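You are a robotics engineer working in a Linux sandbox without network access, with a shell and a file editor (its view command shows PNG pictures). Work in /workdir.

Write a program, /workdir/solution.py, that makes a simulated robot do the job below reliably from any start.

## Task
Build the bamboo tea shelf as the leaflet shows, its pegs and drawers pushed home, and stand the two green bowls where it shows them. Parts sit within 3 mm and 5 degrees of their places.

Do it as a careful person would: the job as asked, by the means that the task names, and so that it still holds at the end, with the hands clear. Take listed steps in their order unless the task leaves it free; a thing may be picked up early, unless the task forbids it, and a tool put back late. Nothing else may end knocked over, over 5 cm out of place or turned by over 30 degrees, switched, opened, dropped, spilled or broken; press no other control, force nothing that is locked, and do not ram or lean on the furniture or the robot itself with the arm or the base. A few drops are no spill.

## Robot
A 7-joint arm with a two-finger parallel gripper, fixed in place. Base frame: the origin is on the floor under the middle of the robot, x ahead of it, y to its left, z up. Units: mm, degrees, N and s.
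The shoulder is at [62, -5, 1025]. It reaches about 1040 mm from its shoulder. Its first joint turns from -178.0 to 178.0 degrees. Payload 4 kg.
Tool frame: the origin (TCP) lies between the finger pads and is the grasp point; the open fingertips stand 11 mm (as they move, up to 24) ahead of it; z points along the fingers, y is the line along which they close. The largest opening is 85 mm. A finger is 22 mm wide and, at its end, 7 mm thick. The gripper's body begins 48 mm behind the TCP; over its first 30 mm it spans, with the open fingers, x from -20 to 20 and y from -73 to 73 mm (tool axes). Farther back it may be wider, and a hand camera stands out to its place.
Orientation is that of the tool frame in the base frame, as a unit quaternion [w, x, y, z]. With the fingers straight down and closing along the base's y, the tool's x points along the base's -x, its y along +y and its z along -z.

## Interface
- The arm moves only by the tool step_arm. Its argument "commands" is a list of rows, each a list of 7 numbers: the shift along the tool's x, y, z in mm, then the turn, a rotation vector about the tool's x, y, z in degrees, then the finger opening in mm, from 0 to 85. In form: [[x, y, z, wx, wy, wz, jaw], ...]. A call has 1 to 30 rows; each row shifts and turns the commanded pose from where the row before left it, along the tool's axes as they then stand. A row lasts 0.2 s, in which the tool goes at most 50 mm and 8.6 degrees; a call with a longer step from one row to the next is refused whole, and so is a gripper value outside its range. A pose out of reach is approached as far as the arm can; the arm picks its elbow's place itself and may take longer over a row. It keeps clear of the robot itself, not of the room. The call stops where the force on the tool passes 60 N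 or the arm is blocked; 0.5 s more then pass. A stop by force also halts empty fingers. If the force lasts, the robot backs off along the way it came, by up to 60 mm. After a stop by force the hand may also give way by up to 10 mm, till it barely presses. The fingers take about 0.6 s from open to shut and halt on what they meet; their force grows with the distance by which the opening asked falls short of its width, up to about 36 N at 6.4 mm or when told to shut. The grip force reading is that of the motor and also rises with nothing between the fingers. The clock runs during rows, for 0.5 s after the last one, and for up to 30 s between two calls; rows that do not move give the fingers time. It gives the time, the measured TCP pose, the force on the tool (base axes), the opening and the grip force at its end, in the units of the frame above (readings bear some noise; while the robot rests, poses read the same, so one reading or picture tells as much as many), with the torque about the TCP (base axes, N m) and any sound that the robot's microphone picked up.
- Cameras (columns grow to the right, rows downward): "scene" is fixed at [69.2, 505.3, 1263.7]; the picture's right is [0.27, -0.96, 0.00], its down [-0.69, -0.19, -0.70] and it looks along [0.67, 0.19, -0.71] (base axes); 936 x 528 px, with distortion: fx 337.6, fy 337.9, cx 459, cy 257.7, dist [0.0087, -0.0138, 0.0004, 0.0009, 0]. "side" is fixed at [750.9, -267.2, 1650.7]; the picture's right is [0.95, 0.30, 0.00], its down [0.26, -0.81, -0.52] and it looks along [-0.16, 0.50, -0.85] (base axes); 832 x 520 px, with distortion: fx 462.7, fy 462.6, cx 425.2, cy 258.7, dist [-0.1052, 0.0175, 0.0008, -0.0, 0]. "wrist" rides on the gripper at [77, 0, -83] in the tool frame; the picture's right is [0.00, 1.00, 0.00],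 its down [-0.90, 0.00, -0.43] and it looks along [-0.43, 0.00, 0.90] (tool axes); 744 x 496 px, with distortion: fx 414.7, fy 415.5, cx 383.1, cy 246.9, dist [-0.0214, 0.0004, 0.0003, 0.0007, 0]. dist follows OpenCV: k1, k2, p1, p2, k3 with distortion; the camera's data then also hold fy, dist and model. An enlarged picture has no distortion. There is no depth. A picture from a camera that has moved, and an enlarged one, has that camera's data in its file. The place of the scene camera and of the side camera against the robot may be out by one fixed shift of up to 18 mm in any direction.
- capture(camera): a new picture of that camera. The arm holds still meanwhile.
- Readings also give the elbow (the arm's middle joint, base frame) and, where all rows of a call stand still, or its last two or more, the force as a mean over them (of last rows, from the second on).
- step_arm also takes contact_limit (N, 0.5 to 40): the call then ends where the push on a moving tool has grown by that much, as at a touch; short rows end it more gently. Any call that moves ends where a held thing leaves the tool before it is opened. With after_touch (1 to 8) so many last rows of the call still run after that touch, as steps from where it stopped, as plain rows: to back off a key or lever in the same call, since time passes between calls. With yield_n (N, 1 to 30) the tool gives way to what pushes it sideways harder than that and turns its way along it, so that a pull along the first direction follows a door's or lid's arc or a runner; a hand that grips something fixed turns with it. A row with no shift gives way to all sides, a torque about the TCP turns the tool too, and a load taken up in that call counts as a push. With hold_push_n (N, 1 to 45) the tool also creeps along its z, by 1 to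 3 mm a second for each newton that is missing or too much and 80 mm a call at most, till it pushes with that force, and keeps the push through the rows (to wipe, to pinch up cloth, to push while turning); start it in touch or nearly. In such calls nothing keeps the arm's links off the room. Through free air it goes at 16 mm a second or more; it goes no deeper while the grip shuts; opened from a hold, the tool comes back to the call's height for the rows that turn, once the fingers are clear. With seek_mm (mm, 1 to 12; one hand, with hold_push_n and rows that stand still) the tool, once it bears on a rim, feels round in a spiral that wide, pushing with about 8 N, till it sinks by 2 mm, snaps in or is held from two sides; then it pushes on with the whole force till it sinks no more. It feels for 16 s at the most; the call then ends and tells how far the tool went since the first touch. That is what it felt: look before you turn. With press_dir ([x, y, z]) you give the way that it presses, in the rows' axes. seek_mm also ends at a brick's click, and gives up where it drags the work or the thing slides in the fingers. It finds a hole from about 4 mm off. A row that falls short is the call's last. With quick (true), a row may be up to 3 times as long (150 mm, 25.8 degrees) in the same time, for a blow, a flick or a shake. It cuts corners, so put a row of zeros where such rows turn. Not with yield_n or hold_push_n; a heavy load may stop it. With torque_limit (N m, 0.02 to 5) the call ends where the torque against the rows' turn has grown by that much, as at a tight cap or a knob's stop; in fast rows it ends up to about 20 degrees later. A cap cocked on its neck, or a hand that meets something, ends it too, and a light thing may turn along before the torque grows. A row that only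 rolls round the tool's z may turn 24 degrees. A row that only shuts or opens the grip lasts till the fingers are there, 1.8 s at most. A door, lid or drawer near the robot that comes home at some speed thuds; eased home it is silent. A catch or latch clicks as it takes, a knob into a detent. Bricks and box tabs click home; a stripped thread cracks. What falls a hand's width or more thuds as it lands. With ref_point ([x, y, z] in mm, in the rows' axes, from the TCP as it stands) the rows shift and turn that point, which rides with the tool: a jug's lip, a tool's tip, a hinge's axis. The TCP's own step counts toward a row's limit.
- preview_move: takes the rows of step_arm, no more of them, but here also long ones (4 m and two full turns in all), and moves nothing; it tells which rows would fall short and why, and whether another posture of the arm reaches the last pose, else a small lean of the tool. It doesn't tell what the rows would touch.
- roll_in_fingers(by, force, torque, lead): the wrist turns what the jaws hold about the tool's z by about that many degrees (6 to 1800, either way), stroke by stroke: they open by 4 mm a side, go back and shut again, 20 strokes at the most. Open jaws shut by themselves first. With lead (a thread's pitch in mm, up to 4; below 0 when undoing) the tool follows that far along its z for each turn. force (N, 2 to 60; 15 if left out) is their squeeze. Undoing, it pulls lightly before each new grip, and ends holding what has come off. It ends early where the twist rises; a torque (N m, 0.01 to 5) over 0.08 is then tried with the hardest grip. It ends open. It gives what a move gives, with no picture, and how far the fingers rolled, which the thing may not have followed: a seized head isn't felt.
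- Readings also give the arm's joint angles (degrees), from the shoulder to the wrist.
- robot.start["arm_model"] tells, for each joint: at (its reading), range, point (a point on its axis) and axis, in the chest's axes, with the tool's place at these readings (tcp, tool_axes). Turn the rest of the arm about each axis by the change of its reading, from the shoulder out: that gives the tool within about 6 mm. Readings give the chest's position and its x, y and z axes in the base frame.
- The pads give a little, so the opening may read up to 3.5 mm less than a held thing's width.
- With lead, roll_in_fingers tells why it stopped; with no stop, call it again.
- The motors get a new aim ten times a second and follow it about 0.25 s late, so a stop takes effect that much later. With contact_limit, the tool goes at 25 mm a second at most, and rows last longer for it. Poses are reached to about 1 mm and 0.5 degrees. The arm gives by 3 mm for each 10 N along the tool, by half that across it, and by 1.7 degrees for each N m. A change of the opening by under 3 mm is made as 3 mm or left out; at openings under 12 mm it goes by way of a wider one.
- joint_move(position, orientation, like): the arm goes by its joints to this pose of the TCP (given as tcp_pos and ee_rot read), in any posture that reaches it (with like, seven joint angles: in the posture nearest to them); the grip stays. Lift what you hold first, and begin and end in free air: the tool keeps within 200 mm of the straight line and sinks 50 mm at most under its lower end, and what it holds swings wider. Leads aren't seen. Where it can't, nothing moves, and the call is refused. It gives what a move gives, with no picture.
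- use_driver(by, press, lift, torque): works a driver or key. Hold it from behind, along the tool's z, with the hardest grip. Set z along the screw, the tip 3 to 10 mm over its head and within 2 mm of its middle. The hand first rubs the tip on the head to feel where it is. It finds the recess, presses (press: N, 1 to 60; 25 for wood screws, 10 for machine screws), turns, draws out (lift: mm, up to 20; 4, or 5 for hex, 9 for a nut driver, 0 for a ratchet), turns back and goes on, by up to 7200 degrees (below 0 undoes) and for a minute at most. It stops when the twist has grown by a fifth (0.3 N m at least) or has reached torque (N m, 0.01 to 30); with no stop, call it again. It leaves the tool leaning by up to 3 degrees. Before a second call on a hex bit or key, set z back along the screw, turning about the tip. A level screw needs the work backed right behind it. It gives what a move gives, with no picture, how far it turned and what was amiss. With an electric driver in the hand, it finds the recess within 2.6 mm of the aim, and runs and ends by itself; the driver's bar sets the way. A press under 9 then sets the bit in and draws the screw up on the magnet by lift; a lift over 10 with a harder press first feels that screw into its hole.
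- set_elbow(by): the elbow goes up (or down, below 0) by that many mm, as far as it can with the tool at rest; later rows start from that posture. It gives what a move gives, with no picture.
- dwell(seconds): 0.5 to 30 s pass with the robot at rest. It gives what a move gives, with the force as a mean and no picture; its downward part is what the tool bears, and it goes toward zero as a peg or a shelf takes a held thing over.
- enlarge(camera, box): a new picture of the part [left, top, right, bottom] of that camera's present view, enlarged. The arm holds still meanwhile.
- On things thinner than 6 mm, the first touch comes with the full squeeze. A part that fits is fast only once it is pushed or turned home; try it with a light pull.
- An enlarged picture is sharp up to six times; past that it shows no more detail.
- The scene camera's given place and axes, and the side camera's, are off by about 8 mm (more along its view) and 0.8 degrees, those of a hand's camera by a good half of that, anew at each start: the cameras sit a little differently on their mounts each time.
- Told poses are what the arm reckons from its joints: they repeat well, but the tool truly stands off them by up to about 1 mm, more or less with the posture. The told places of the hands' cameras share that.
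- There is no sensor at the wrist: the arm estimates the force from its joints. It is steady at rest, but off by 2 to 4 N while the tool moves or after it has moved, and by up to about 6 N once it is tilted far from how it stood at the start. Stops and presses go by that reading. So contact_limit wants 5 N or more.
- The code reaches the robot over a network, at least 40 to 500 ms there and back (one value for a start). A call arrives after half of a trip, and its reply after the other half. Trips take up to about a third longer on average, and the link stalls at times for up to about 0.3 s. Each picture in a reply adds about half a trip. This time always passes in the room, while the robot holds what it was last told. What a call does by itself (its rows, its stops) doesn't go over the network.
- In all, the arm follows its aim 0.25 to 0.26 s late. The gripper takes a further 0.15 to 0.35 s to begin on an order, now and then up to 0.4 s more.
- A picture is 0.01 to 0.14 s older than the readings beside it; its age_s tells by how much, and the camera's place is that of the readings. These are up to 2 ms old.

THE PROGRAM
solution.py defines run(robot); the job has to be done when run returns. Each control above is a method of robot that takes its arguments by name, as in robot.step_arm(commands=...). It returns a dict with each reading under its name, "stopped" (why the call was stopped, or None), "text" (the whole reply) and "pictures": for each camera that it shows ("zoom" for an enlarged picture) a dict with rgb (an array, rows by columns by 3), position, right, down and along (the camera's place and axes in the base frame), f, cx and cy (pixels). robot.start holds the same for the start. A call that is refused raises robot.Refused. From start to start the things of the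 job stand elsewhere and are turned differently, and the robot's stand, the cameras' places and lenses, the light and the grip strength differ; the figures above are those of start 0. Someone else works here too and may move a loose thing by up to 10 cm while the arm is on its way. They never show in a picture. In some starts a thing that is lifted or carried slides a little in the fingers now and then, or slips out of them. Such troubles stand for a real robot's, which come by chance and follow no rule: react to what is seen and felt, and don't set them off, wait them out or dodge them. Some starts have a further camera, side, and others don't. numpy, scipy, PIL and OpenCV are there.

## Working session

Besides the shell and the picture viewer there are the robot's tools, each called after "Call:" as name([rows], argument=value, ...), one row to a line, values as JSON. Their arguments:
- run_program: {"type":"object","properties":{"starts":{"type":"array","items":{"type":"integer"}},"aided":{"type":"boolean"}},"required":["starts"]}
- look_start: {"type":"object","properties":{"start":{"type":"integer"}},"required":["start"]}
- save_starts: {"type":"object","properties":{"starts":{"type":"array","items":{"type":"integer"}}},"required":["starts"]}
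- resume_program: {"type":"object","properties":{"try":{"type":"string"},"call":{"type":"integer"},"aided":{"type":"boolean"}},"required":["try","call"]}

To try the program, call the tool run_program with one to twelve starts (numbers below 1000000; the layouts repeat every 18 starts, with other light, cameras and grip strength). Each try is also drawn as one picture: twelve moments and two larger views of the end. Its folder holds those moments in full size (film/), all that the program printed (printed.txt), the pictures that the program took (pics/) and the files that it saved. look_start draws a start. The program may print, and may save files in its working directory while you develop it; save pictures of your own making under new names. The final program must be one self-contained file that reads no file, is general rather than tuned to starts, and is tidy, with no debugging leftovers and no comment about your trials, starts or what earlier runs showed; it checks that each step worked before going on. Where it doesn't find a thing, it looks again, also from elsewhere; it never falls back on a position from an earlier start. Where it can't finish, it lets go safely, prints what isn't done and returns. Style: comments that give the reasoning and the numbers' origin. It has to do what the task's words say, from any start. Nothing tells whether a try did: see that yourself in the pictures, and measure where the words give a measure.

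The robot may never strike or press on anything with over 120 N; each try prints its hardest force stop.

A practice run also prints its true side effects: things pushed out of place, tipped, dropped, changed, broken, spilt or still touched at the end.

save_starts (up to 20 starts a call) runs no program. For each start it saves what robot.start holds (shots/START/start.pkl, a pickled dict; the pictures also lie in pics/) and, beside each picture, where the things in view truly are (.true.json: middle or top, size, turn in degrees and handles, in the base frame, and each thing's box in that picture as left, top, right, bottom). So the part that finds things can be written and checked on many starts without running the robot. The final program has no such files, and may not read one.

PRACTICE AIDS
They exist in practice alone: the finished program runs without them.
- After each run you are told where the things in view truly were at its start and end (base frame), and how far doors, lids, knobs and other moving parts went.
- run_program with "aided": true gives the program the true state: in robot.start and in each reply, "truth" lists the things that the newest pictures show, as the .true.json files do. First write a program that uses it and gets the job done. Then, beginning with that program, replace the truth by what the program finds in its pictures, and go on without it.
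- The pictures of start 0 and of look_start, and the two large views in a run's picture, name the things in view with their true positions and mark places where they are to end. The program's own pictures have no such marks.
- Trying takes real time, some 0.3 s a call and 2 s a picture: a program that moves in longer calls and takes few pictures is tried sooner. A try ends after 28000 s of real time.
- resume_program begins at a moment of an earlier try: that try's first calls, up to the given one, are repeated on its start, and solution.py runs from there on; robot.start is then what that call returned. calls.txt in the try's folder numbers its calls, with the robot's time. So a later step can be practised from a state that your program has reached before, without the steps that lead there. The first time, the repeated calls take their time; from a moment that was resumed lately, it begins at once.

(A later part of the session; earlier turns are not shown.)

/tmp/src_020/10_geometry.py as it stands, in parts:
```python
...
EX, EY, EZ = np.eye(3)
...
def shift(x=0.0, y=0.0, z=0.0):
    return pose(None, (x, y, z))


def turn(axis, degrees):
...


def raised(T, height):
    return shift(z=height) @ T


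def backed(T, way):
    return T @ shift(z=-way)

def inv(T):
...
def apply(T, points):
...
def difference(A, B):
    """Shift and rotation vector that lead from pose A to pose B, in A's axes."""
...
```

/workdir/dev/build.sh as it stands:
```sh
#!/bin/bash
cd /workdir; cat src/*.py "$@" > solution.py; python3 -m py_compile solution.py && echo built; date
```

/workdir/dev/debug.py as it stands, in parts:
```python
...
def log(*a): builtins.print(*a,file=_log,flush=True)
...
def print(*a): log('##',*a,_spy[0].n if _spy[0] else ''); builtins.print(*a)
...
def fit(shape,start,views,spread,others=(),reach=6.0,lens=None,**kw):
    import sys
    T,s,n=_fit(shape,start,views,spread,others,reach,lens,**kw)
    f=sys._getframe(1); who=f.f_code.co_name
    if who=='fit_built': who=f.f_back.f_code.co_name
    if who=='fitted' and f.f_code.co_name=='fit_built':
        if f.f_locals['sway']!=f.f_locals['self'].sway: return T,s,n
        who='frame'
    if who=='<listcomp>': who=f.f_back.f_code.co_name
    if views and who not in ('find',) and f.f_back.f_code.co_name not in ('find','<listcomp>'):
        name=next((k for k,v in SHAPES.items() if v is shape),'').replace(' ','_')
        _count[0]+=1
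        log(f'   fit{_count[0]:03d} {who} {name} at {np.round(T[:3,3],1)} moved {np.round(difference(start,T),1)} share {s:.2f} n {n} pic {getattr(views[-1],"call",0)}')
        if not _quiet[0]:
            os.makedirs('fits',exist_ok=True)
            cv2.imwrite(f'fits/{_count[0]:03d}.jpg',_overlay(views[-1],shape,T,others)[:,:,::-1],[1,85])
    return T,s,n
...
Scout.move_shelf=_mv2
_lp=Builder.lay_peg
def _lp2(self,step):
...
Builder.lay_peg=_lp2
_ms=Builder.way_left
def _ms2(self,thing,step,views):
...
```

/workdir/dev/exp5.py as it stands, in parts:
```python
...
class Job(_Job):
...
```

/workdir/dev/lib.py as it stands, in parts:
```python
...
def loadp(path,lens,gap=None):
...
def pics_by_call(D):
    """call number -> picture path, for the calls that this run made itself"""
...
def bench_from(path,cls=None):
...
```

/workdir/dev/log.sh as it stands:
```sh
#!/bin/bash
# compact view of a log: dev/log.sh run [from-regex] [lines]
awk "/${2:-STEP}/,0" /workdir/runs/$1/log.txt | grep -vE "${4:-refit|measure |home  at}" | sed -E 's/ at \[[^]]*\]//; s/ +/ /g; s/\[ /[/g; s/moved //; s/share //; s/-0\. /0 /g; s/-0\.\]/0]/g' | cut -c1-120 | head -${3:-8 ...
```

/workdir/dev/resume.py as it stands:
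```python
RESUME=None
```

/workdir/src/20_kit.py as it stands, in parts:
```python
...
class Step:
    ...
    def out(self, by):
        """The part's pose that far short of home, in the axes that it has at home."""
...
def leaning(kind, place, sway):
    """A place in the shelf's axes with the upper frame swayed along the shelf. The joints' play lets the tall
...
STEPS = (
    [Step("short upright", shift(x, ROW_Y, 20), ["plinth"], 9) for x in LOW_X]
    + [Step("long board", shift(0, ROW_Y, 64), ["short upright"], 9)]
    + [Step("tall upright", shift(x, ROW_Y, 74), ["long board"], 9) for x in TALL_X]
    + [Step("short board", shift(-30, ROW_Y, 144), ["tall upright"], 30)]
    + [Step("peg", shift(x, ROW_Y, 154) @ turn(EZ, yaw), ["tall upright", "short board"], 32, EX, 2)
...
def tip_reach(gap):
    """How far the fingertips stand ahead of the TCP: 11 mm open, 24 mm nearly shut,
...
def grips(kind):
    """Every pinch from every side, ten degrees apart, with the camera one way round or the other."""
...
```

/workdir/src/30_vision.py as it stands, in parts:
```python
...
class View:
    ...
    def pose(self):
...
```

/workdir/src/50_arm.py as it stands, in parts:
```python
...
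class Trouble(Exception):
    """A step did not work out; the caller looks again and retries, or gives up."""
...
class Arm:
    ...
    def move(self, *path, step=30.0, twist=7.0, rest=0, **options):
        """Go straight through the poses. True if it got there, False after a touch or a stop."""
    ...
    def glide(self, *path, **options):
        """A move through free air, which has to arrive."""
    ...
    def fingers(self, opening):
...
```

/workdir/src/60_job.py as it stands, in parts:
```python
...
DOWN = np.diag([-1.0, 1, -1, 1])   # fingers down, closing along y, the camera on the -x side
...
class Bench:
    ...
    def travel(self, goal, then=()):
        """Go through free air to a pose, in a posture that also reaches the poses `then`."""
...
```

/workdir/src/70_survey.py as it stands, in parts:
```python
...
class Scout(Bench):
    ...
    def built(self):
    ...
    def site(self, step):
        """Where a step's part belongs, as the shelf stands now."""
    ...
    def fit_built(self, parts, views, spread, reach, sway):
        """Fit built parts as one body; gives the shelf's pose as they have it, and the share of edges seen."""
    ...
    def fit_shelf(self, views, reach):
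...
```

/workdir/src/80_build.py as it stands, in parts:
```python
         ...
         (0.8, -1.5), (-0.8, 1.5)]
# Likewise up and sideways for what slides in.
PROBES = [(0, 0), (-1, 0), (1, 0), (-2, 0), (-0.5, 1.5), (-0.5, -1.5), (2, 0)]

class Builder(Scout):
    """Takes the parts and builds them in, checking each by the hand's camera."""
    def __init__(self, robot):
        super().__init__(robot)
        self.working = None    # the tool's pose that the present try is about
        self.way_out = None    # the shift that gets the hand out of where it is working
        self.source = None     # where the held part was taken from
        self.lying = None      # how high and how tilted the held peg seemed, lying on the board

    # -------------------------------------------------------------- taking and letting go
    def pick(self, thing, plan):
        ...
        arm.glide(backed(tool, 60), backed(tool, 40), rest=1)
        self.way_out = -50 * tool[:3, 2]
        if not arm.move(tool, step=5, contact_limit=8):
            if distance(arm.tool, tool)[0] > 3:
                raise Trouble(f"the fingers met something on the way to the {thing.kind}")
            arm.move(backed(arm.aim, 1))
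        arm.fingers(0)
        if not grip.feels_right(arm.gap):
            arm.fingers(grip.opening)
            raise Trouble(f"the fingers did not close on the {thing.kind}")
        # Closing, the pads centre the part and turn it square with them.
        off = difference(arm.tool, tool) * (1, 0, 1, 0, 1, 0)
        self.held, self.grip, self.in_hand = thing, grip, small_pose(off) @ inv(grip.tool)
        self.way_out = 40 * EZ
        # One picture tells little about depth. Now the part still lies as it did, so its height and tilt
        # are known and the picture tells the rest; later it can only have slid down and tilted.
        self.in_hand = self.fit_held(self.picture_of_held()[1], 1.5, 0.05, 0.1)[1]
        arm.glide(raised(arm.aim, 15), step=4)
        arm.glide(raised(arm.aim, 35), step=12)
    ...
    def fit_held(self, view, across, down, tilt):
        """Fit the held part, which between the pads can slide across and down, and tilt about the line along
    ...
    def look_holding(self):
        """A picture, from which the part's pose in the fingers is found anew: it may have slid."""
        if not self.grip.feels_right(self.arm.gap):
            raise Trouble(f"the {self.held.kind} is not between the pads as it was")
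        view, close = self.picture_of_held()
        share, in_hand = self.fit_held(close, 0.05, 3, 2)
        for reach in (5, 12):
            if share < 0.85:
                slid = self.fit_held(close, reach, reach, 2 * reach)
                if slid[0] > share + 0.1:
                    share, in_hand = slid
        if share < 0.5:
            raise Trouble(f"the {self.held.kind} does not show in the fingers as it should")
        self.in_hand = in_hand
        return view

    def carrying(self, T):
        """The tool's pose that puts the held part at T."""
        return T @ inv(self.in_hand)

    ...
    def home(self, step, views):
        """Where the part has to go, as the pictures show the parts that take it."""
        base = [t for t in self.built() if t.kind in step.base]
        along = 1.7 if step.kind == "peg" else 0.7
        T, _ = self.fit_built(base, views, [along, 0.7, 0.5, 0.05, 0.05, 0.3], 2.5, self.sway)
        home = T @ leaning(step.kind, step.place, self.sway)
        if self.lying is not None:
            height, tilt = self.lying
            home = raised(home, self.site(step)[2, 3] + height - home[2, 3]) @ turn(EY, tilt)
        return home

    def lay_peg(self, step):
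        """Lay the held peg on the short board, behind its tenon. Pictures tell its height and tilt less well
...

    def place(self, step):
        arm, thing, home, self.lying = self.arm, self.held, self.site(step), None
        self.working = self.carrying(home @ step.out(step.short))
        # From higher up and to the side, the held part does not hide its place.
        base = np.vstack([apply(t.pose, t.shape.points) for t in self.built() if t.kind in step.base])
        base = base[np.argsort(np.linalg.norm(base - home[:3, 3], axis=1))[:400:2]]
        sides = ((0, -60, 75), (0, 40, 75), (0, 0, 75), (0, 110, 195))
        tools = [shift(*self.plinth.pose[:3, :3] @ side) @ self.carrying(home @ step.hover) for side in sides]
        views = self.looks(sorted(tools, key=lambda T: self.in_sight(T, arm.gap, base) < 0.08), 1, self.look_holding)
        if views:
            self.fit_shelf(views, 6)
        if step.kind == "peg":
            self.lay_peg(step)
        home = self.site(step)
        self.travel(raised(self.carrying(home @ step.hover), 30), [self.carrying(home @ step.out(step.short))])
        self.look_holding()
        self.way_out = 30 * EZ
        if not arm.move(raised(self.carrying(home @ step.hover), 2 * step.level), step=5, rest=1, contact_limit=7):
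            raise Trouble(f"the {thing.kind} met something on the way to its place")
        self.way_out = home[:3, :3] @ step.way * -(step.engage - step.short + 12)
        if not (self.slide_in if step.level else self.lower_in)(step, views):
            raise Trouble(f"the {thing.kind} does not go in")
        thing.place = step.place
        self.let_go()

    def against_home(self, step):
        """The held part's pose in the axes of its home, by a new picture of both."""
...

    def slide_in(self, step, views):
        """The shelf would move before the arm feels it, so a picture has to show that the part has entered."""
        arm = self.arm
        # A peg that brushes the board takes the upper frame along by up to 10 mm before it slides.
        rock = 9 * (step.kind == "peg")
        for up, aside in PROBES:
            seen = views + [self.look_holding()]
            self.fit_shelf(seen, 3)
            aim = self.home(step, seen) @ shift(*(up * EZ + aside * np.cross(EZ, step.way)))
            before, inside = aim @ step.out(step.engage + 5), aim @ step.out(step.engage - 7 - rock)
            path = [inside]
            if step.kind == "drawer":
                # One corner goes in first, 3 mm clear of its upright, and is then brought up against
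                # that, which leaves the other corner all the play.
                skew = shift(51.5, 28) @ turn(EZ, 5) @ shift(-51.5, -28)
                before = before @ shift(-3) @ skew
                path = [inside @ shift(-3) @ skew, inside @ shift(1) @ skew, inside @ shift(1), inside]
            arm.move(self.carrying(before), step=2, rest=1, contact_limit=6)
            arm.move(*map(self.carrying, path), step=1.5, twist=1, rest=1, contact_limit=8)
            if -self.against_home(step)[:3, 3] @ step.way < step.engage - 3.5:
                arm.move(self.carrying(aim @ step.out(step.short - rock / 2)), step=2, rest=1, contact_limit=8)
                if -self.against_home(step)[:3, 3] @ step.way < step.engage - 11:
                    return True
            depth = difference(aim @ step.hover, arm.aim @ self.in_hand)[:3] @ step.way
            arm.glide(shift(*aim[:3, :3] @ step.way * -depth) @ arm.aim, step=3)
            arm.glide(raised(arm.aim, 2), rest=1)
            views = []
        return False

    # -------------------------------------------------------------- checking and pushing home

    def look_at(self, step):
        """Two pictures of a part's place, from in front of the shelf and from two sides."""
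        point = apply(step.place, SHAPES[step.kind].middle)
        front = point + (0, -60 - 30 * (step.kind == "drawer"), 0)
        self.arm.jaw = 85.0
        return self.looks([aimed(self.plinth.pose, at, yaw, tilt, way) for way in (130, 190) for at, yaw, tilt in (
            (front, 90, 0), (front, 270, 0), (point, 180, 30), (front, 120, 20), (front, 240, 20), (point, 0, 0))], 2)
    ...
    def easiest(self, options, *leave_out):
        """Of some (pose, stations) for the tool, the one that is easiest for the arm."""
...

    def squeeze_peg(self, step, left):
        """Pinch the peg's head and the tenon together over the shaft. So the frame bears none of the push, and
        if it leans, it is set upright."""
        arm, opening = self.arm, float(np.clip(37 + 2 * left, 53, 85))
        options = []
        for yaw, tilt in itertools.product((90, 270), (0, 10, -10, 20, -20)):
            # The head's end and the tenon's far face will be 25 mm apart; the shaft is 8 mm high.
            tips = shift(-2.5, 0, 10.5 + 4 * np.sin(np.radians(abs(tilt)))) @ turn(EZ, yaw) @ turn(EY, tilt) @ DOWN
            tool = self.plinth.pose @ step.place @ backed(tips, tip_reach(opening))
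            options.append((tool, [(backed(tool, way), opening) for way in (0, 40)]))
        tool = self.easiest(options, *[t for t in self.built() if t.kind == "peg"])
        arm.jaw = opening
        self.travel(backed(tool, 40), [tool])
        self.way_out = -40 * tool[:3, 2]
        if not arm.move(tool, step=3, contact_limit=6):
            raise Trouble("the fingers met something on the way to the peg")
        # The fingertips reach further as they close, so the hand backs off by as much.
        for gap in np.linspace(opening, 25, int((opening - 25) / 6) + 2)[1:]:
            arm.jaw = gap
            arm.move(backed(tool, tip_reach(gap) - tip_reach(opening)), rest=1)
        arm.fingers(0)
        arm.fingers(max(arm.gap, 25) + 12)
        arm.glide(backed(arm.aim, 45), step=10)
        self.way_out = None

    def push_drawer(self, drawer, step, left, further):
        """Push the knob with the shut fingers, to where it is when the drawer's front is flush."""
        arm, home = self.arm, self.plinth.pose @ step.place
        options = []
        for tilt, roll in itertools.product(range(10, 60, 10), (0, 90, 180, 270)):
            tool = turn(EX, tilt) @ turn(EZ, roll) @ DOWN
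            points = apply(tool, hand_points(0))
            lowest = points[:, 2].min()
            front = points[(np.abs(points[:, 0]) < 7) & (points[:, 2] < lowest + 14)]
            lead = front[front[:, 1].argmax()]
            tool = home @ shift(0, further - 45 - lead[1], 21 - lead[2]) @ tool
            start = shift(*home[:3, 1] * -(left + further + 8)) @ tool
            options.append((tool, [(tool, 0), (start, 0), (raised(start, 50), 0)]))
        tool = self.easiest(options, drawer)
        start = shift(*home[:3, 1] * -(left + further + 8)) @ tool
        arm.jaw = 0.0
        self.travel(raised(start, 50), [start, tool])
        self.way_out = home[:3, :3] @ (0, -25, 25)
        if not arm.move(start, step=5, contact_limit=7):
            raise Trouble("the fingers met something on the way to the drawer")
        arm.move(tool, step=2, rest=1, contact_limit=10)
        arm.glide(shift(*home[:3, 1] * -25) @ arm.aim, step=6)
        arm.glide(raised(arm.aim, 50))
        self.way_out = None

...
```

View /tmp/m.png

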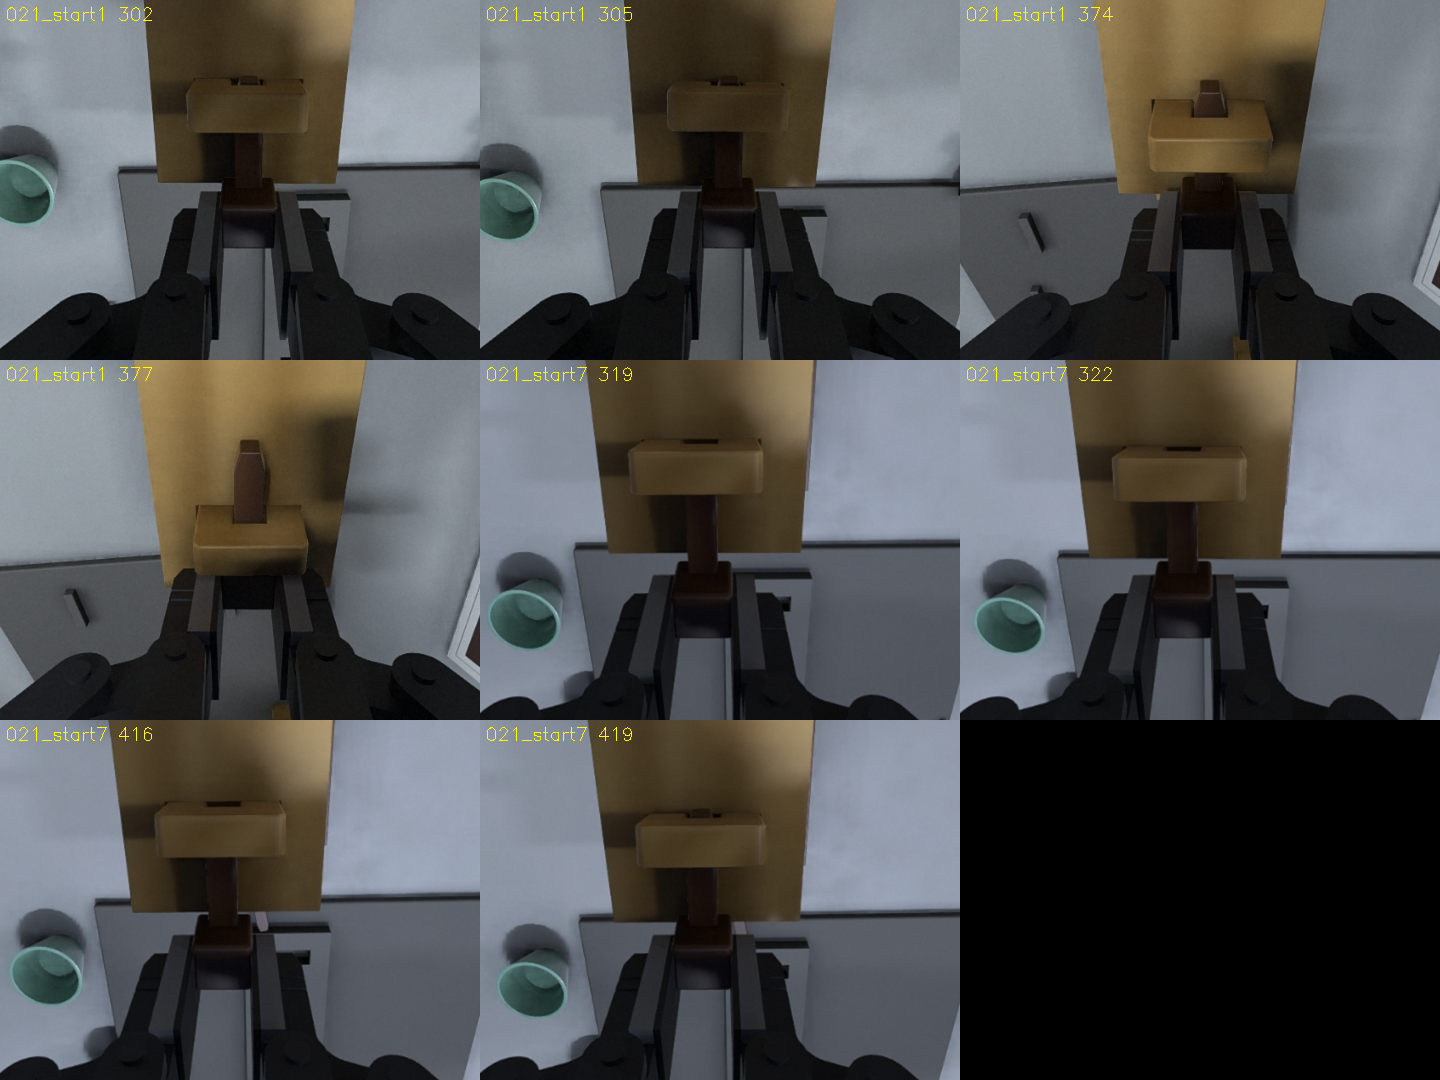

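```bash
cd /workdir && cp -r src /tmp/src_021b && python3 - <<'E'
import re
p='src/80_build.py'; s=open(p).read()
def rep(a,b):
    global s
    assert s.count(a)==1,(s.count(a),a)
    s=s.replace(a,b)
rep('''# Likewise up and sideways for what slides in.
''','''# Likewise up and sideways for a drawer.
''')
rep('''        self.lying = None      # how high and how tilted the held peg seemed, lying on the board
''','')
rep('''            arm.fingers(grip.opening)
            raise Trouble(f"the fingers did not close on the {thing.kind}")''','''            arm.fingers(grip.opening)
            thing.lost = True
            raise Trouble(f"the fingers did not close on the {thing.kind}")''')
rep('''            raise Trouble(f"the {self.held.kind} does not show in the fingers as it should")
        self.in_hand = in_hand
        return view
''','''            raise Trouble(f"the {self.held.kind} does not show in the fingers as it should")
        # The fit of a peg scatters by a millimetre, more than its hole allows, so only a clear slide counts.
        slide = apply(in_hand, self.held.shape.corners) - apply(self.in_hand, self.held.shape.corners)
        if self.held.kind != "peg" or np.linalg.norm(slide, axis=1).max() > 1.3:
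            self.in_hand = in_hand
        return view
''')
a=s.index('        home = T @ leaning(step.kind, step.place, self.sway)\n'); b=s.index('    def place(self, step):')
s=s[:a]+'        return T @ leaning(step.kind, step.place, self.sway)\n\n'+s[b:]
rep('''        arm, thing, home, self.lying = self.arm, self.held, self.site(step), None
''','''        arm, thing, home = self.arm, self.held, self.site(step)
''')
rep('''        if step.kind == "peg":
            self.lay_peg(step)
        home = self.site(step)''','''        home = self.site(step)''')
rep('''        if not (self.slide_in if step.level else self.lower_in)(step, views):''','''        if not {"peg": self.slide_peg, "drawer": self.slide_drawer}.get(step.kind, self.lower_in)(step, views):''')
a=s.index('    def slide_in(self, step, views):'); b=s.index('    # -------------------------------------------------------------- checking and pushing home')
s=s[:a]+'''    def slide_drawer(self, step, views):
        """The shelf would move before the arm feels it, so a picture has to show that the drawer has entered."""
        arm = self.arm
        # One corner goes in first, 3 mm clear of its upright, and is then brought up against that, which
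        # leaves the other corner all the play.
        skew = shift(51.5, 28) @ turn(EZ, 5) @ shift(-51.5, -28)
        for up, aside in PROBES:
            seen = views + [self.look_holding()]
            self.fit_shelf(seen, 3)
            aim = self.home(step, seen) @ shift(-aside, 0, up)
            before, inside = aim @ step.out(step.engage + 5), aim @ step.out(step.engage - 7)
            path = [inside @ shift(-3) @ skew, inside @ shift(1) @ skew, inside @ shift(1), inside]
            arm.move(self.carrying(before @ shift(-3) @ skew), step=2, rest=1, contact_limit=6)
            arm.move(*map(self.carrying, path), step=1.5, twist=1, rest=1, contact_limit=8)
            if -self.against_home(step)[1, 3] < step.engage - 3.5:
                arm.move(self.carrying(aim @ step.out(step.short)), step=2, rest=1, contact_limit=8)
                if -self.against_home(step)[1, 3] < step.engage - 11:
                    return True
            depth = difference(aim @ step.hover, arm.aim @ self.in_hand)[1]
            arm.glide(shift(*aim[:3, 1] * -depth) @ arm.aim, step=3)
            arm.glide(raised(arm.aim, 2), rest=1)
            views = []
        return False

    def wiggle(self, step, aim, first, last):
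        """Move the held peg's tip from one depth in the hole to another, circling by a little more than its play:
        eight rows and 2.5 mm a round, and one more round at the end."""
        depths = np.r_[np.linspace(first, last, 8 * round(abs(last - first) / 2.5) + 1)[1:], [last] * 8]
        angles = np.pi / 4 * np.arange(len(depths))
        offsets = np.r_[np.c_[0 * angles, 0.7 * np.cos(angles), 1.1 * np.sin(angles)], [(0, 0, 0)]]
        path = [aim @ step.out(step.engage - depth) @ shift(*offset) for depth, offset in zip([*depths, last], offsets)]
        self.arm.move(*map(self.carrying, path), rest=1, contact_limit=14)

    def entered(self, step):
        """How deep the held peg's tip is in its hole, by a new picture; it may have taken the upper frame along."""
        view, base = self.look_holding(), [t for t in self.built() if t.kind in step.base]
        sway = max(step.place[0, 0] * np.arange(-2, 12), key=lambda s: self.fit_built(
            base, [view], [0.5, 0.7, 0.5, 0.05, 0.05, 0.3], 1.5, s)[1] - 0.004 * abs(s))
        return step.engage + difference(self.plinth.pose @ leaning(step.kind, step.place, sway), view.tool @ self.in_hand)[0]

    def slide_peg(self, step, views):
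        """The least drag takes the upper frame along, and a leaning tenon jams the peg. So the peg circles as it
        goes in: each time that it comes free, the frame drops back upright, over the peg."""
        arm, deep = self.arm, step.engage - step.short
        for up, tilt in ((0, 0), (-1, 0), (1, 0), (0, 2), (0, -2), (-2, 0), (2, 0)):
            seen = views + [self.look_holding()]
            self.fit_shelf(seen, 3)
            aim = self.home(step, seen) @ shift(z=up)
            grasp = self.in_hand
            arm.move(self.carrying(aim @ step.out(step.engage + 3)), step=2, rest=1, contact_limit=7)
            # The frame gives by 10 mm before the whole shelf slides, so a picture is due that often.
            for first, last in ((-2, deep - 10), (deep - 10, deep)):
                self.wiggle(step, aim, first, last)
                depth = self.entered(step)
                if depth < 0.6 * last:
                    break
            else:
                return True
            arm.move(self.carrying(aim @ step.out(step.engage - depth)), step=2, contact_limit=14)
            self.wiggle(step, aim, depth, -6)
            arm.glide(raised(arm.aim, 2), rest=1)
            views = []
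        return False

'''+s[b:]
a=s.index('    def squeeze_peg(self, step, left):'); b=s.index('    def push_drawer(')
s=s[:a]+'''    def squeeze_peg(self, step, left):
        """Pinch the peg's head and the tenon together over the shaft. The far finger comes to the tenon first and
        stays there, so the frame bears none of the push, and if it leans, it is set upright."""
        arm, home = self.arm, self.plinth.pose @ step.place

        def pinching(tips, near, far):
            """The tool's pose with the pads at two places along the peg; the fingers reach further as they close."""
            return home @ shift((near + far) / 2) @ backed(tips, tip_reach(far - near))

        # At home the head's end is at -15 and the tenon's far face at 10; the shaft is 8 mm high.
        far = 22 + 1.5 * max(self.sway * step.place[0, 0], 0)
        near = max(-27 - max(left, 0), far - 85)
        pads = [(near, x) for x in np.linspace(far, 10, 3)[1:]] + [
            (x, 10) for x in np.linspace(near, -15, int((-15 - near) / 4) + 1)[1:]]
        options = {}
        for yaw, tilt in itertools.product((90, 270), (0, 10, -10, 20, -20)):
            tips = shift(z=10.5 + 4 * np.sin(np.radians(abs(tilt)))) @ turn(EZ, yaw) @ turn(EY, tilt) @ DOWN
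            options[yaw, tilt] = tips, pinching(tips, near, far)
        tool = self.easiest([(T, [(backed(T, way), far - near) for way in (0, 40)]) for _, T in options.values()],
                            *[t for t in self.built() if t.kind == "peg"])
        tips = inv(shift((near + far) / 2)) @ inv(home) @ backed(tool, -tip_reach(far - near))
        arm.jaw = far - near
        self.travel(backed(tool, 40), [tool])
        self.way_out = -40 * tool[:3, 2]
        if not arm.move(tool, step=3, contact_limit=6):
            raise Trouble("the fingers met something on the way to the peg")
        for near, far in pads:
            arm.jaw = far - near
            arm.move(pinching(tips, near, far), rest=1)
        arm.fingers(0)
        arm.fingers(max(arm.gap, 25) + 12)
        arm.glide(backed(arm.aim, 45), step=10)
        self.way_out = None

'''+s[b:]
open(p,'w').write(s)
E
grep -n "EX, 2)" src/20_kit.py
```

```text
134:    + [Step("peg", shift(x, ROW_Y, 154) @ turn(EZ, yaw), ["tall upright", "short board"], 32, EX, 2)
```

```bash
cd /workdir && python3 - <<'E'
p='src/80_build.py'; s=open(p).read()
def rep(a,b):
    global s
    assert s.count(a)==1,(s.count(a),a)
    s=s.replace(a,b)
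rep('''        for up, tilt in ((0, 0), (-1, 0), (1, 0), (0, 2), (0, -2), (-2, 0), (2, 0)):
''','''        for up in (0, -1.2, 1.2):
''')
rep('''            grasp = self.in_hand
''','')
a=s.index('        arm, home = self.arm, self.plinth.pose @ step.place\n\n        def pinching'); b=s.index('        arm.fingers(0)\n        arm.fingers(max(arm.gap, 25) + 12)')
s=s[:a]+'''        arm, home = self.arm, self.plinth.pose @ step.place
        # At home the head's end is at -15 and the tenon's far face at 10. Each pad starts 12 mm clear.
        far = 22 + 1.5 * max(self.sway * step.place[0, 0], 0)
        near = max(-27 - max(left, 0), far - 85)
        middle, opening, options = (near + far) / 2, far - near, []
        for yaw, tilt in itertools.product((90, 270), (0, 10, -10, 20, -20)):
            # The fingertips stay 2.5 mm over the shaft.
            tips = shift(middle, 0, 10.5 + 4 * np.sin(np.radians(abs(tilt)))) @ turn(EZ, yaw) @ turn(EY, tilt) @ DOWN
            tool = home @ backed(tips, tip_reach(opening))
            options.append((tool, [(backed(tool, way), opening) for way in (0, 40)]))
        tool = self.easiest(options, *[t for t in self.built() if t.kind == "peg"])
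        arm.jaw = opening
        self.travel(backed(tool, 40), [tool])
        self.way_out = -40 * tool[:3, 2]
        if not arm.move(tool, step=3, contact_limit=6):
            raise Trouble("the fingers met something on the way to the peg")
        pads = [(near, x) for x in np.linspace(far, 10, 3)[1:]]
        pads += [(x, 10) for x in np.linspace(near, -15, int((-15 - near) / 4) + 1)[1:]]
        for a, b in pads:
            # The fingertips reach further as they close, so the hand backs off by as much.
            arm.jaw = b - a
            arm.move(shift(*home[:3, 0] * ((a + b) / 2 - middle)) @ backed(tool, tip_reach(b - a) - tip_reach(opening)), rest=1)
'''+s[b:]
open(p,'w').write(s)
p='src/20_kit.py'; s=open(p).read()
rep('32, EX, 2)','32, EX, 14)')
open(p,'w').write(s)
p='dev/debug.py'; s=open(p).read()
a=s.index('_lp=Builder.lay_peg'); b=s.index('_ms=Builder.way_left')
s=s[:a]+'''_en=Builder.entered
def _en2(self,step):
    q=_quiet[0]; r=_en(self,step); log('   ENTERED',round(r,1),'nominal',np.round(difference(self.plinth.pose@step.place,self.arm.tool@self.in_hand)+(32,0,0,0,0,0),1),'F',self.arm.force,self.arm.robot.n); return r
Builder.entered=_en2
'''+s[b:]
s=s.replace("    if who=='<listcomp>'","    if who=='<lambda>': return T,s,n\n    if who=='<listcomp>'")
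open(p,'w').write(s)
E
cat > /tmp/t_ent.py <<'E'
exec(open('/workdir/dev/lib.py').read())
for r,st,k,calls in (('021_start1','state7',7,(302,305)),('021_start1','state8',8,(374,377)),('021_start7','state7',7,(319,322)),('021_start7','state_i358',7,(416,419))):
    D=f'/workdir/runs/{r}/'; P=pics_by_call(D); step=STEPS[k]
    for c in calls:
        B=bench_from(D+st+'.pkl'); t=[t for t in B.things if t.kind=='peg' and t.place is None][0]
        v=loadp(P[c],B.arm.lens,15.5); z=loadp(P[c+1],B.arm.lens,15.5)
        B.held=t; B.grip=min((g for g in grips('peg') if g.width==16),key=lambda g:np.linalg.norm(g.tool[:3,3]-(-12,0,28))+np.linalg.norm(g.tool[:3,0]-(1,0,0))*50)
        best=None
        for g in grips('peg'):
            if g.width==16 and g.tool[0,0]>0.95 and g.tool[2,2]<0 and g.opening>30:
                B.in_hand=inv(g.tool); f=B.fit_held(z,3,3,3)
                if best is None or f[0]>best[0]: best=f
        B.in_hand=best[1]; B.look_holding=lambda: v
        base=[t for t in B.built() if t.kind in step.base]
        print(r,c,'held',round(best[0],2),'nominal',32+difference(B.plinth.pose@step.place,v.tool@B.in_hand)[0].round(1),'entered',round(B.entered(step),1),
          np.array([B.fit_built(base,[v],[0.5,0.7,0.5,0.05,0.05,0.3],1.5,s)[1] for s in step.place[0,0]*np.arange(-2,12)]))
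E
python3 /tmp/t_ent.py
```

```text
021_start1 302 held 0.87 nominal 10.899999999999999 entered 6.3 [0.6  0.53 0.54 0.47 0.56 0.86 0.92 0.92 0.58 0.62 0.55 0.49 0.54 0.68]
021_start1 305 held 0.63 nominal 29.5 entered 31.8 [0.68 0.6  0.62 0.57 0.53 0.62 0.63 0.64 0.6  0.61 0.7  0.7  0.57 0.56]
021_start1 374 held 0.97 nominal 15.5 entered 15.5 [0.94 0.91 0.98 0.58 0.52 0.53 0.55 0.57 0.66 0.67 0.52 0.5  0.45 0.47]
021_start1 377 held 0.93 nominal 33.9 entered 32.8 [0.82 0.83 0.78 1.   1.   1.   0.64 0.66 0.72 0.67 0.74 0.75 0.75 0.66]
021_start7 319 held 0.86 nominal 10.2 entered 2.2 [0.48 0.43 0.58 0.47 0.44 0.47 0.52 0.56 0.54 0.86 0.79 0.75 0.76 0.56]
021_start7 322 held 0.53 nominal 26.0 entered 19.1 [0.44 0.43 0.25 0.25 0.5  0.53 0.5  0.51 0.62 0.56 0.49 0.63 0.49 0.51]
021_start7 416 held 0.85 nominal 15.3 entered 8.5 [0.45 0.6  0.6  0.46 0.56 0.54 0.55 0.47 0.82 0.72 0.74 0.76 0.5  0.52]
021_start7 419 held 0.55 nominal 28.5 entered 18.2 [0.39 0.56 0.39 0.54 0.48 0.59 0.57 0.39 0.64 0.6  0.58 0.69 0.54 0.54]
```

```bash
cd /workdir && python3 - <<'E'
p='src/80_build.py'; s=open(p).read()
a=s.index('        sway = max(step.place[0, 0] * np.arange(-2, 12)'); b=s.index('    def slide_peg(')
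s=s[:a]+'''        fits = [(*self.fit_built(base, [view], [0.5, 0.7, 0.5, 0.05, 0.05, 0.3], 1.5, sway), sway)
                for sway in step.place[0, 0] * np.arange(-2, 12)]
        T, _, sway = max(fits, key=lambda f: f[1])
        return step.engage + difference(T @ leaning(step.kind, step.place, sway), view.tool @ self.in_hand)[0]

'''+s[b:]
open(p,'w').write(s)
p='dev/debug.py'; s=open(p).read()
s=s.replace("    if who=='<lambda>': return T,s,n\n","    if f.f_code.co_name=='fit_built' and f.f_back.f_code.co_name in ('<listcomp>','entered') and f.f_locals['reach']==1.5: return T,s,n\n")
open(p,'w').write(s)
E
python3 /tmp/t_ent.py | cut -c1-70; echo "RESUME=('021_start7',7,275)" > dev/resume.py; sed -n 273,278p runs/021_start7/calls.txt | cut -c1-100; dev/build.sh dev/debug.py dev/resume.py dev/exp5.py; python3 --version
```

```text
021_start1 302 held 0.87 nominal 10.899999999999999 entered 6.0 [0.6  
021_start1 305 held 0.63 nominal 29.5 entered 19.9 [0.68 0.6  0.62 0.5
021_start1 374 held 0.97 nominal 15.5 entered 16.1 [0.94 0.91 0.98 0.5
021_start1 377 held 0.93 nominal 33.9 entered 31.6 [0.82 0.83 0.78 1. 
021_start7 319 held 0.86 nominal 10.2 entered 2.2 [0.48 0.43 0.58 0.47
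021_start7 322 held 0.53 nominal 26.0 entered 15.4 [0.44 0.43 0.25 0.2
021_start7 416 held 0.85 nominal 15.3 entered 8.2 [0.45 0.6  0.6  0.46
021_start7 419 held 0.55 nominal 28.5 entered 18.1 [0.39 0.56 0.39 0.5
273 451.8 s step_arm
274 453.2 s step_arm
275 453.5 s capture
276 454.4 s preview_move
277 459.0 s step_arm
278 459.3 s capture
built
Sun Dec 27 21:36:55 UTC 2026
Python 3.13.15
```

```bash
cd /workdir && sed -i 's/view, base = self.look_holding(), \[t for t in self.built() if t.kind in step.base\]/view, base = self.arm.look(), [t for t in self.built() if t.kind in step.base]/' src/80_build.py && cat >> dev/exp5.py <<'E'
if RESUME and len(RESUME)>3:
    _do=Job.do
    def _do2(self,step):
        if STEPS.index(step)>RESUME[3]: raise SystemExit
        _do(self,step)
    Job.do=_do2
    _r2=run
    def run(robot):
        try: _r2(robot)
        except SystemExit: pass
E
echo "RESUME=('021_start7',7,275,8)" > dev/resume.py; dev/build.sh dev/debug.py dev/resume.py dev/exp5.py
```

```text
built
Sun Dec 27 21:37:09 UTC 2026
```

Call:
resume_program(try="021_start7", call=275)

```text
start 7: the program ran to its end; ended at 708 s after 131 calls; force stops 0; side effects: none; picture: runs/022_start7/film.png
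truly, at the start (base frame, mm): shelf plinth middle [510.0, -244.0, 745.0], turned -90.0 degrees; short upright middle [488.0, 70.0, 770.0], turned -90.0 degrees; short upright middle [488.0, 24.0, 770.0], turned -90.0 degrees; short upright middle [488.0, -22.0, 770.0], turned -90.0 degrees; tall upright middle [488.0, 162.0, 793.0], turned -90.0 degrees; tall upright middle [488.0, 116.0, 793.0], turned -90.0 degrees; long shelf board middle [437.0, -464.0, 751.0], turned 5.0 degrees; short shelf board middle [400.0, -555.0, 751.0], turned 5.0 degrees; locking peg middle [345.0, 121.0, 746.0], turned -104.0 degrees; small tea drawer middle [343.0, -680.0, 759.0], turned 1.0 degrees; locking peg middle [367.0, -106.0, 738.0], turned -169.0 degrees; small tea drawer middle [614.0, -632.0, 757.0], turned 78.0 degrees; celadon tea bowl middle [621.0, 91.0, 754.0], turned -96.0 degrees; celadon tea bowl middle [654.0, -18.0, 746.0], turned 32.0 degrees; second shelf parts board middle [446.0, -555.0, 738.0], turned -85.0 degrees
truly, at the end (base frame, mm): shelf plinth middle [510.0, -244.0, 745.0], turned -90.0 degrees; short upright middle [520.0, -358.0, 772.0], turned 90.0 degrees; short upright middle [520.0, -243.0, 772.0], turned 90.0 degrees; short upright middle [520.0, -128.0, 772.0], turned 90.0 degrees; tall upright middle [520.0, -273.0, 849.0], turned 90.0 degrees; tall upright middle [521.0, -153.0, 850.0], turned 90.0 degrees; long shelf board middle [520.0, -243.0, 799.0], turned -90.0 degrees; short shelf board middle [521.0, -213.0, 879.0], turned -90.0 degrees; locking peg middle [521.0, -156.0, 893.0], turned -90.0 degrees; small tea drawer middle [343.0, -680.0, 759.0], turned 1.0 degrees; locking peg middle [520.0, -270.0, 892.0], turned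 90.0 degrees; small tea drawer middle [614.0, -632.0, 757.0], turned 78.0 degrees; celadon tea bowl middle [621.0, 91.0, 754.0], turned -96.0 degrees; celadon tea bowl middle [654.0, -18.0, 746.0], turned 32.0 degrees; first shelf parts board middle [478.0, 70.0, 739.0], turned -90.0 degrees; shelf leaflet middle [825.0, -290.0, 863.0], turned -88.0 degrees
```

```bash
cd /workdir; dev/log.sh 022_start7 'STEP 7' 90 'STOP touch|refit|frame  at|home  at'
```

```text
STEP 7 peg 275 t 176
 PICK peg [345. 121. 748.] cost -0.2 grip [-12. 0. 28.] 16 [1. 0 0.] lean 0 0 275
 fit001 fitted peg [0. 0.6 -0.6 0.3 -0.9 -1.2] 0.92 n 364 pic 278
 fit002 fitted peg [-0.8 -0.5 -0.7 -1.7 1.1 0.6] 0.98 n 348 pic 283
 fit003 fit_held [0.6 0 0 0.1 0. 0.1] 1.00 n 73 pic 288
 fit004 fit_held [0. -0.1 -1. -0.1 -2.5 0.1] 0.96 n 78 pic 294
 fit006 fit_held [0. 0 -1. -0.1 -2.6 -0.1] 0.96 n 77 pic 298
 fit007 fit_held [0. 0 -1. -0.2 -2.5 -0.1] 1.00 n 77 pic 301
 ENTERED 6.5 nominal [7.2 -1. 0.6 -0.1 0.1 -0.3] F [-0.7 -0.4 0.9] 305
 ENTERED 16.9 nominal [17.2 -0.9 0.5 -0.1 0.1 -0.3] F [1.1 -0.9 -0.6] 308
 fit012 way_left peg [-1.2 -0.2 -1.1 -1.8 0.5 -4.7] 0.26 n 231 pic 318
 fit013 way_left peg [0.8 0.8 -0.7 0.3 -0.1 -2.2] 0.28 n 236 pic 318
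 fit014 way_left peg [-1. 0.5 -0.1 0 0.9 1.7] 0.33 n 312 pic 318
 fit015 way_left peg [2.5 -1. -1.7 -3.7 -1.1 -1.1] 0.35 n 263 pic 318
 fit016 way_left peg [-0.1 -0.3 1.8 1.2 -0.2 1.5] 0.43 n 365 pic 318
 fit017 way_left peg [-0.1 -0.3 -0.2 0.5 0.2 -0.4] 0.85 n 380 pic 318
 fit018 way_left peg [1.9 0.4 -2.7 0.2 -0.2 -0.7] 0.60 n 335 pic 318
 fit019 way_left peg [-0.1 0.3 -2.4 0 -0.2 -1.7] 0.29 n 372 pic 318
 MEASURE peg [-15.1 -0.3 -0.2 0.5 0.2 -0.4]
 fit022 way_left peg [0.5 1.6 -2.6 2.2 -2.2 -2. ] 0.42 n 257 pic 339
 fit023 way_left peg [-4.7 0.4 0.1 0.3 0.8 0. ] 0.83 n 312 pic 339
 fit024 way_left peg [0.2 0.4 -0.3 -0.1 -0.2 -0.2] 0.87 n 309 pic 339
 fit025 way_left peg [4.9 0.2 -0.3 -0.6 0.1 0.2] 0.85 n 282 pic 339
 fit026 way_left peg [1.7 0.7 -0.5 1.1 2.6 -1.1] 0.39 n 322 pic 339
 fit027 way_left peg [0.9 -0.5 -0.6 1.3 -2.1 2.3] 0.37 n 352 pic 339
 fit028 way_left peg [-1.6 0.4 0.1 1.6 -1.6 -1. ] 0.23 n 402 pic 339
 fit029 way_left peg [3.1 -0.8 0.1 -1.2 -1. -2.3] 0.23 n 394 pic 339
 MEASURE peg [0.2 0.4 -0.3 -0.1 -0.2 -0.2]
STEP 8 peg 339 t 232
 PICK peg [368. -106. 740.] cost -0.1 grip [-12. 0. 28.] 16 [1. 0 0.] lean 2 0 339
 fit030 fitted peg [0.1 0.4 -0.9 -0.4 -1. 0.3] 0.88 n 402 pic 343
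 fit031 fitted peg [0.3 -0.7 0. 0.7 -1.5 -0.5] 0.90 n 426 pic 348
 fit032 fit_held [0.3 0.1 0. 0.1 0 0.4] 0.98 n 79 pic 353
 fit033 fit_held [0. -0.1 -0.5 -0.2 -0.8 0.2] 0.98 n 79 pic 360
 fit035 fit_held [0. -0.1 -0.5 -0.2 -0.7 0.3] 0.97 n 79 pic 364
 fit036 fit_held [0. -0.2 -0.4 -0.2 -0.6 0.3] 0.97 n 80 pic 367
 ENTERED 7.2 nominal [7.2 0.1 0.7 0.1 0. -0.1] F [0.6 0.2 1.4] 371
 ENTERED 16.6 nominal [16.8 0 0.6 0.1 0. -0.1] F [-0.1 -0.8 0.6] 374
 fit041 way_left peg [-2.1 -1. 0.4 -1.3 -1.6 1.3] 0.28 n 310 pic 385
 fit042 way_left peg [2.8 -2. 0.5 -2.8 -0.9 2.2] 0.32 n 256 pic 385
 fit043 way_left peg [0.7 0.3 -0.1 -0.3 -1.5 -1.8] 0.38 n 288 pic 385
 fit044 way_left peg [2.5 -0.1 -1.9 -0.8 -1.1 0.9] 0.36 n 268 pic 385
 fit045 way_left peg [-4.3 0.4 -0.2 0.4 0.5 0.7] 0.82 n 336 pic 385
 fit046 way_left peg [0.7 0.4 -0.3 0.4 0.5 0.7] 0.81 n 333 pic 385
 fit047 way_left peg [3.4 -0.5 -2.8 0.8 -4.6 1.5] 0.43 n 344 pic 385
 fit048 way_left peg [-2.4 -1.1 0.2 -1.2 -2.8 2.1] 0.31 n 335 pic 385
 MEASURE peg [-14.3 0.4 -0.2 0.4 0.5 0.7]
 fit051 way_left peg [-3.5 -0.3 -0.6 -1.1 -1.7 1.3] 0.41 n 236 pic 406
 fit052 way_left peg [-5.1 -0.2 -0.2 -1. 0.6 0.2] 0.86 n 263 pic 406
 fit053 way_left peg [-0.2 0 -0.2 0 0.5 0. ] 0.88 n 240 pic 406
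 fit054 way_left peg [4.7 0. -0.4 0.1 0.6 0 ] 0.88 n 238 pic 406
 fit055 way_left peg [3.1 -0.7 -0.6 -1.9 -0.6 0.8] 0.37 n 257 pic 406
 fit056 way_left peg [0.7 -0.2 -0.1 -0.2 -1.3 2.3] 0.43 n 335 pic 406
 fit057 way_left peg [0.1 0.3 1.9 0.5 0.4 2.7] 0.29 n 364 pic 406
 fit058 way_left peg [2.9 0. -0.7 1.6 1.2 4.4] 0.27 n 344 pic 406
 MEASURE peg [-0.2 0 -0.2 0 0.5 0. ]
```

```bash
cd /workdir && echo "RESUME=None" > dev/resume.py; dev/build.sh dev/debug.py dev/resume.py dev/exp5.py
```

```text
built
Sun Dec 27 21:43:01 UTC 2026
```

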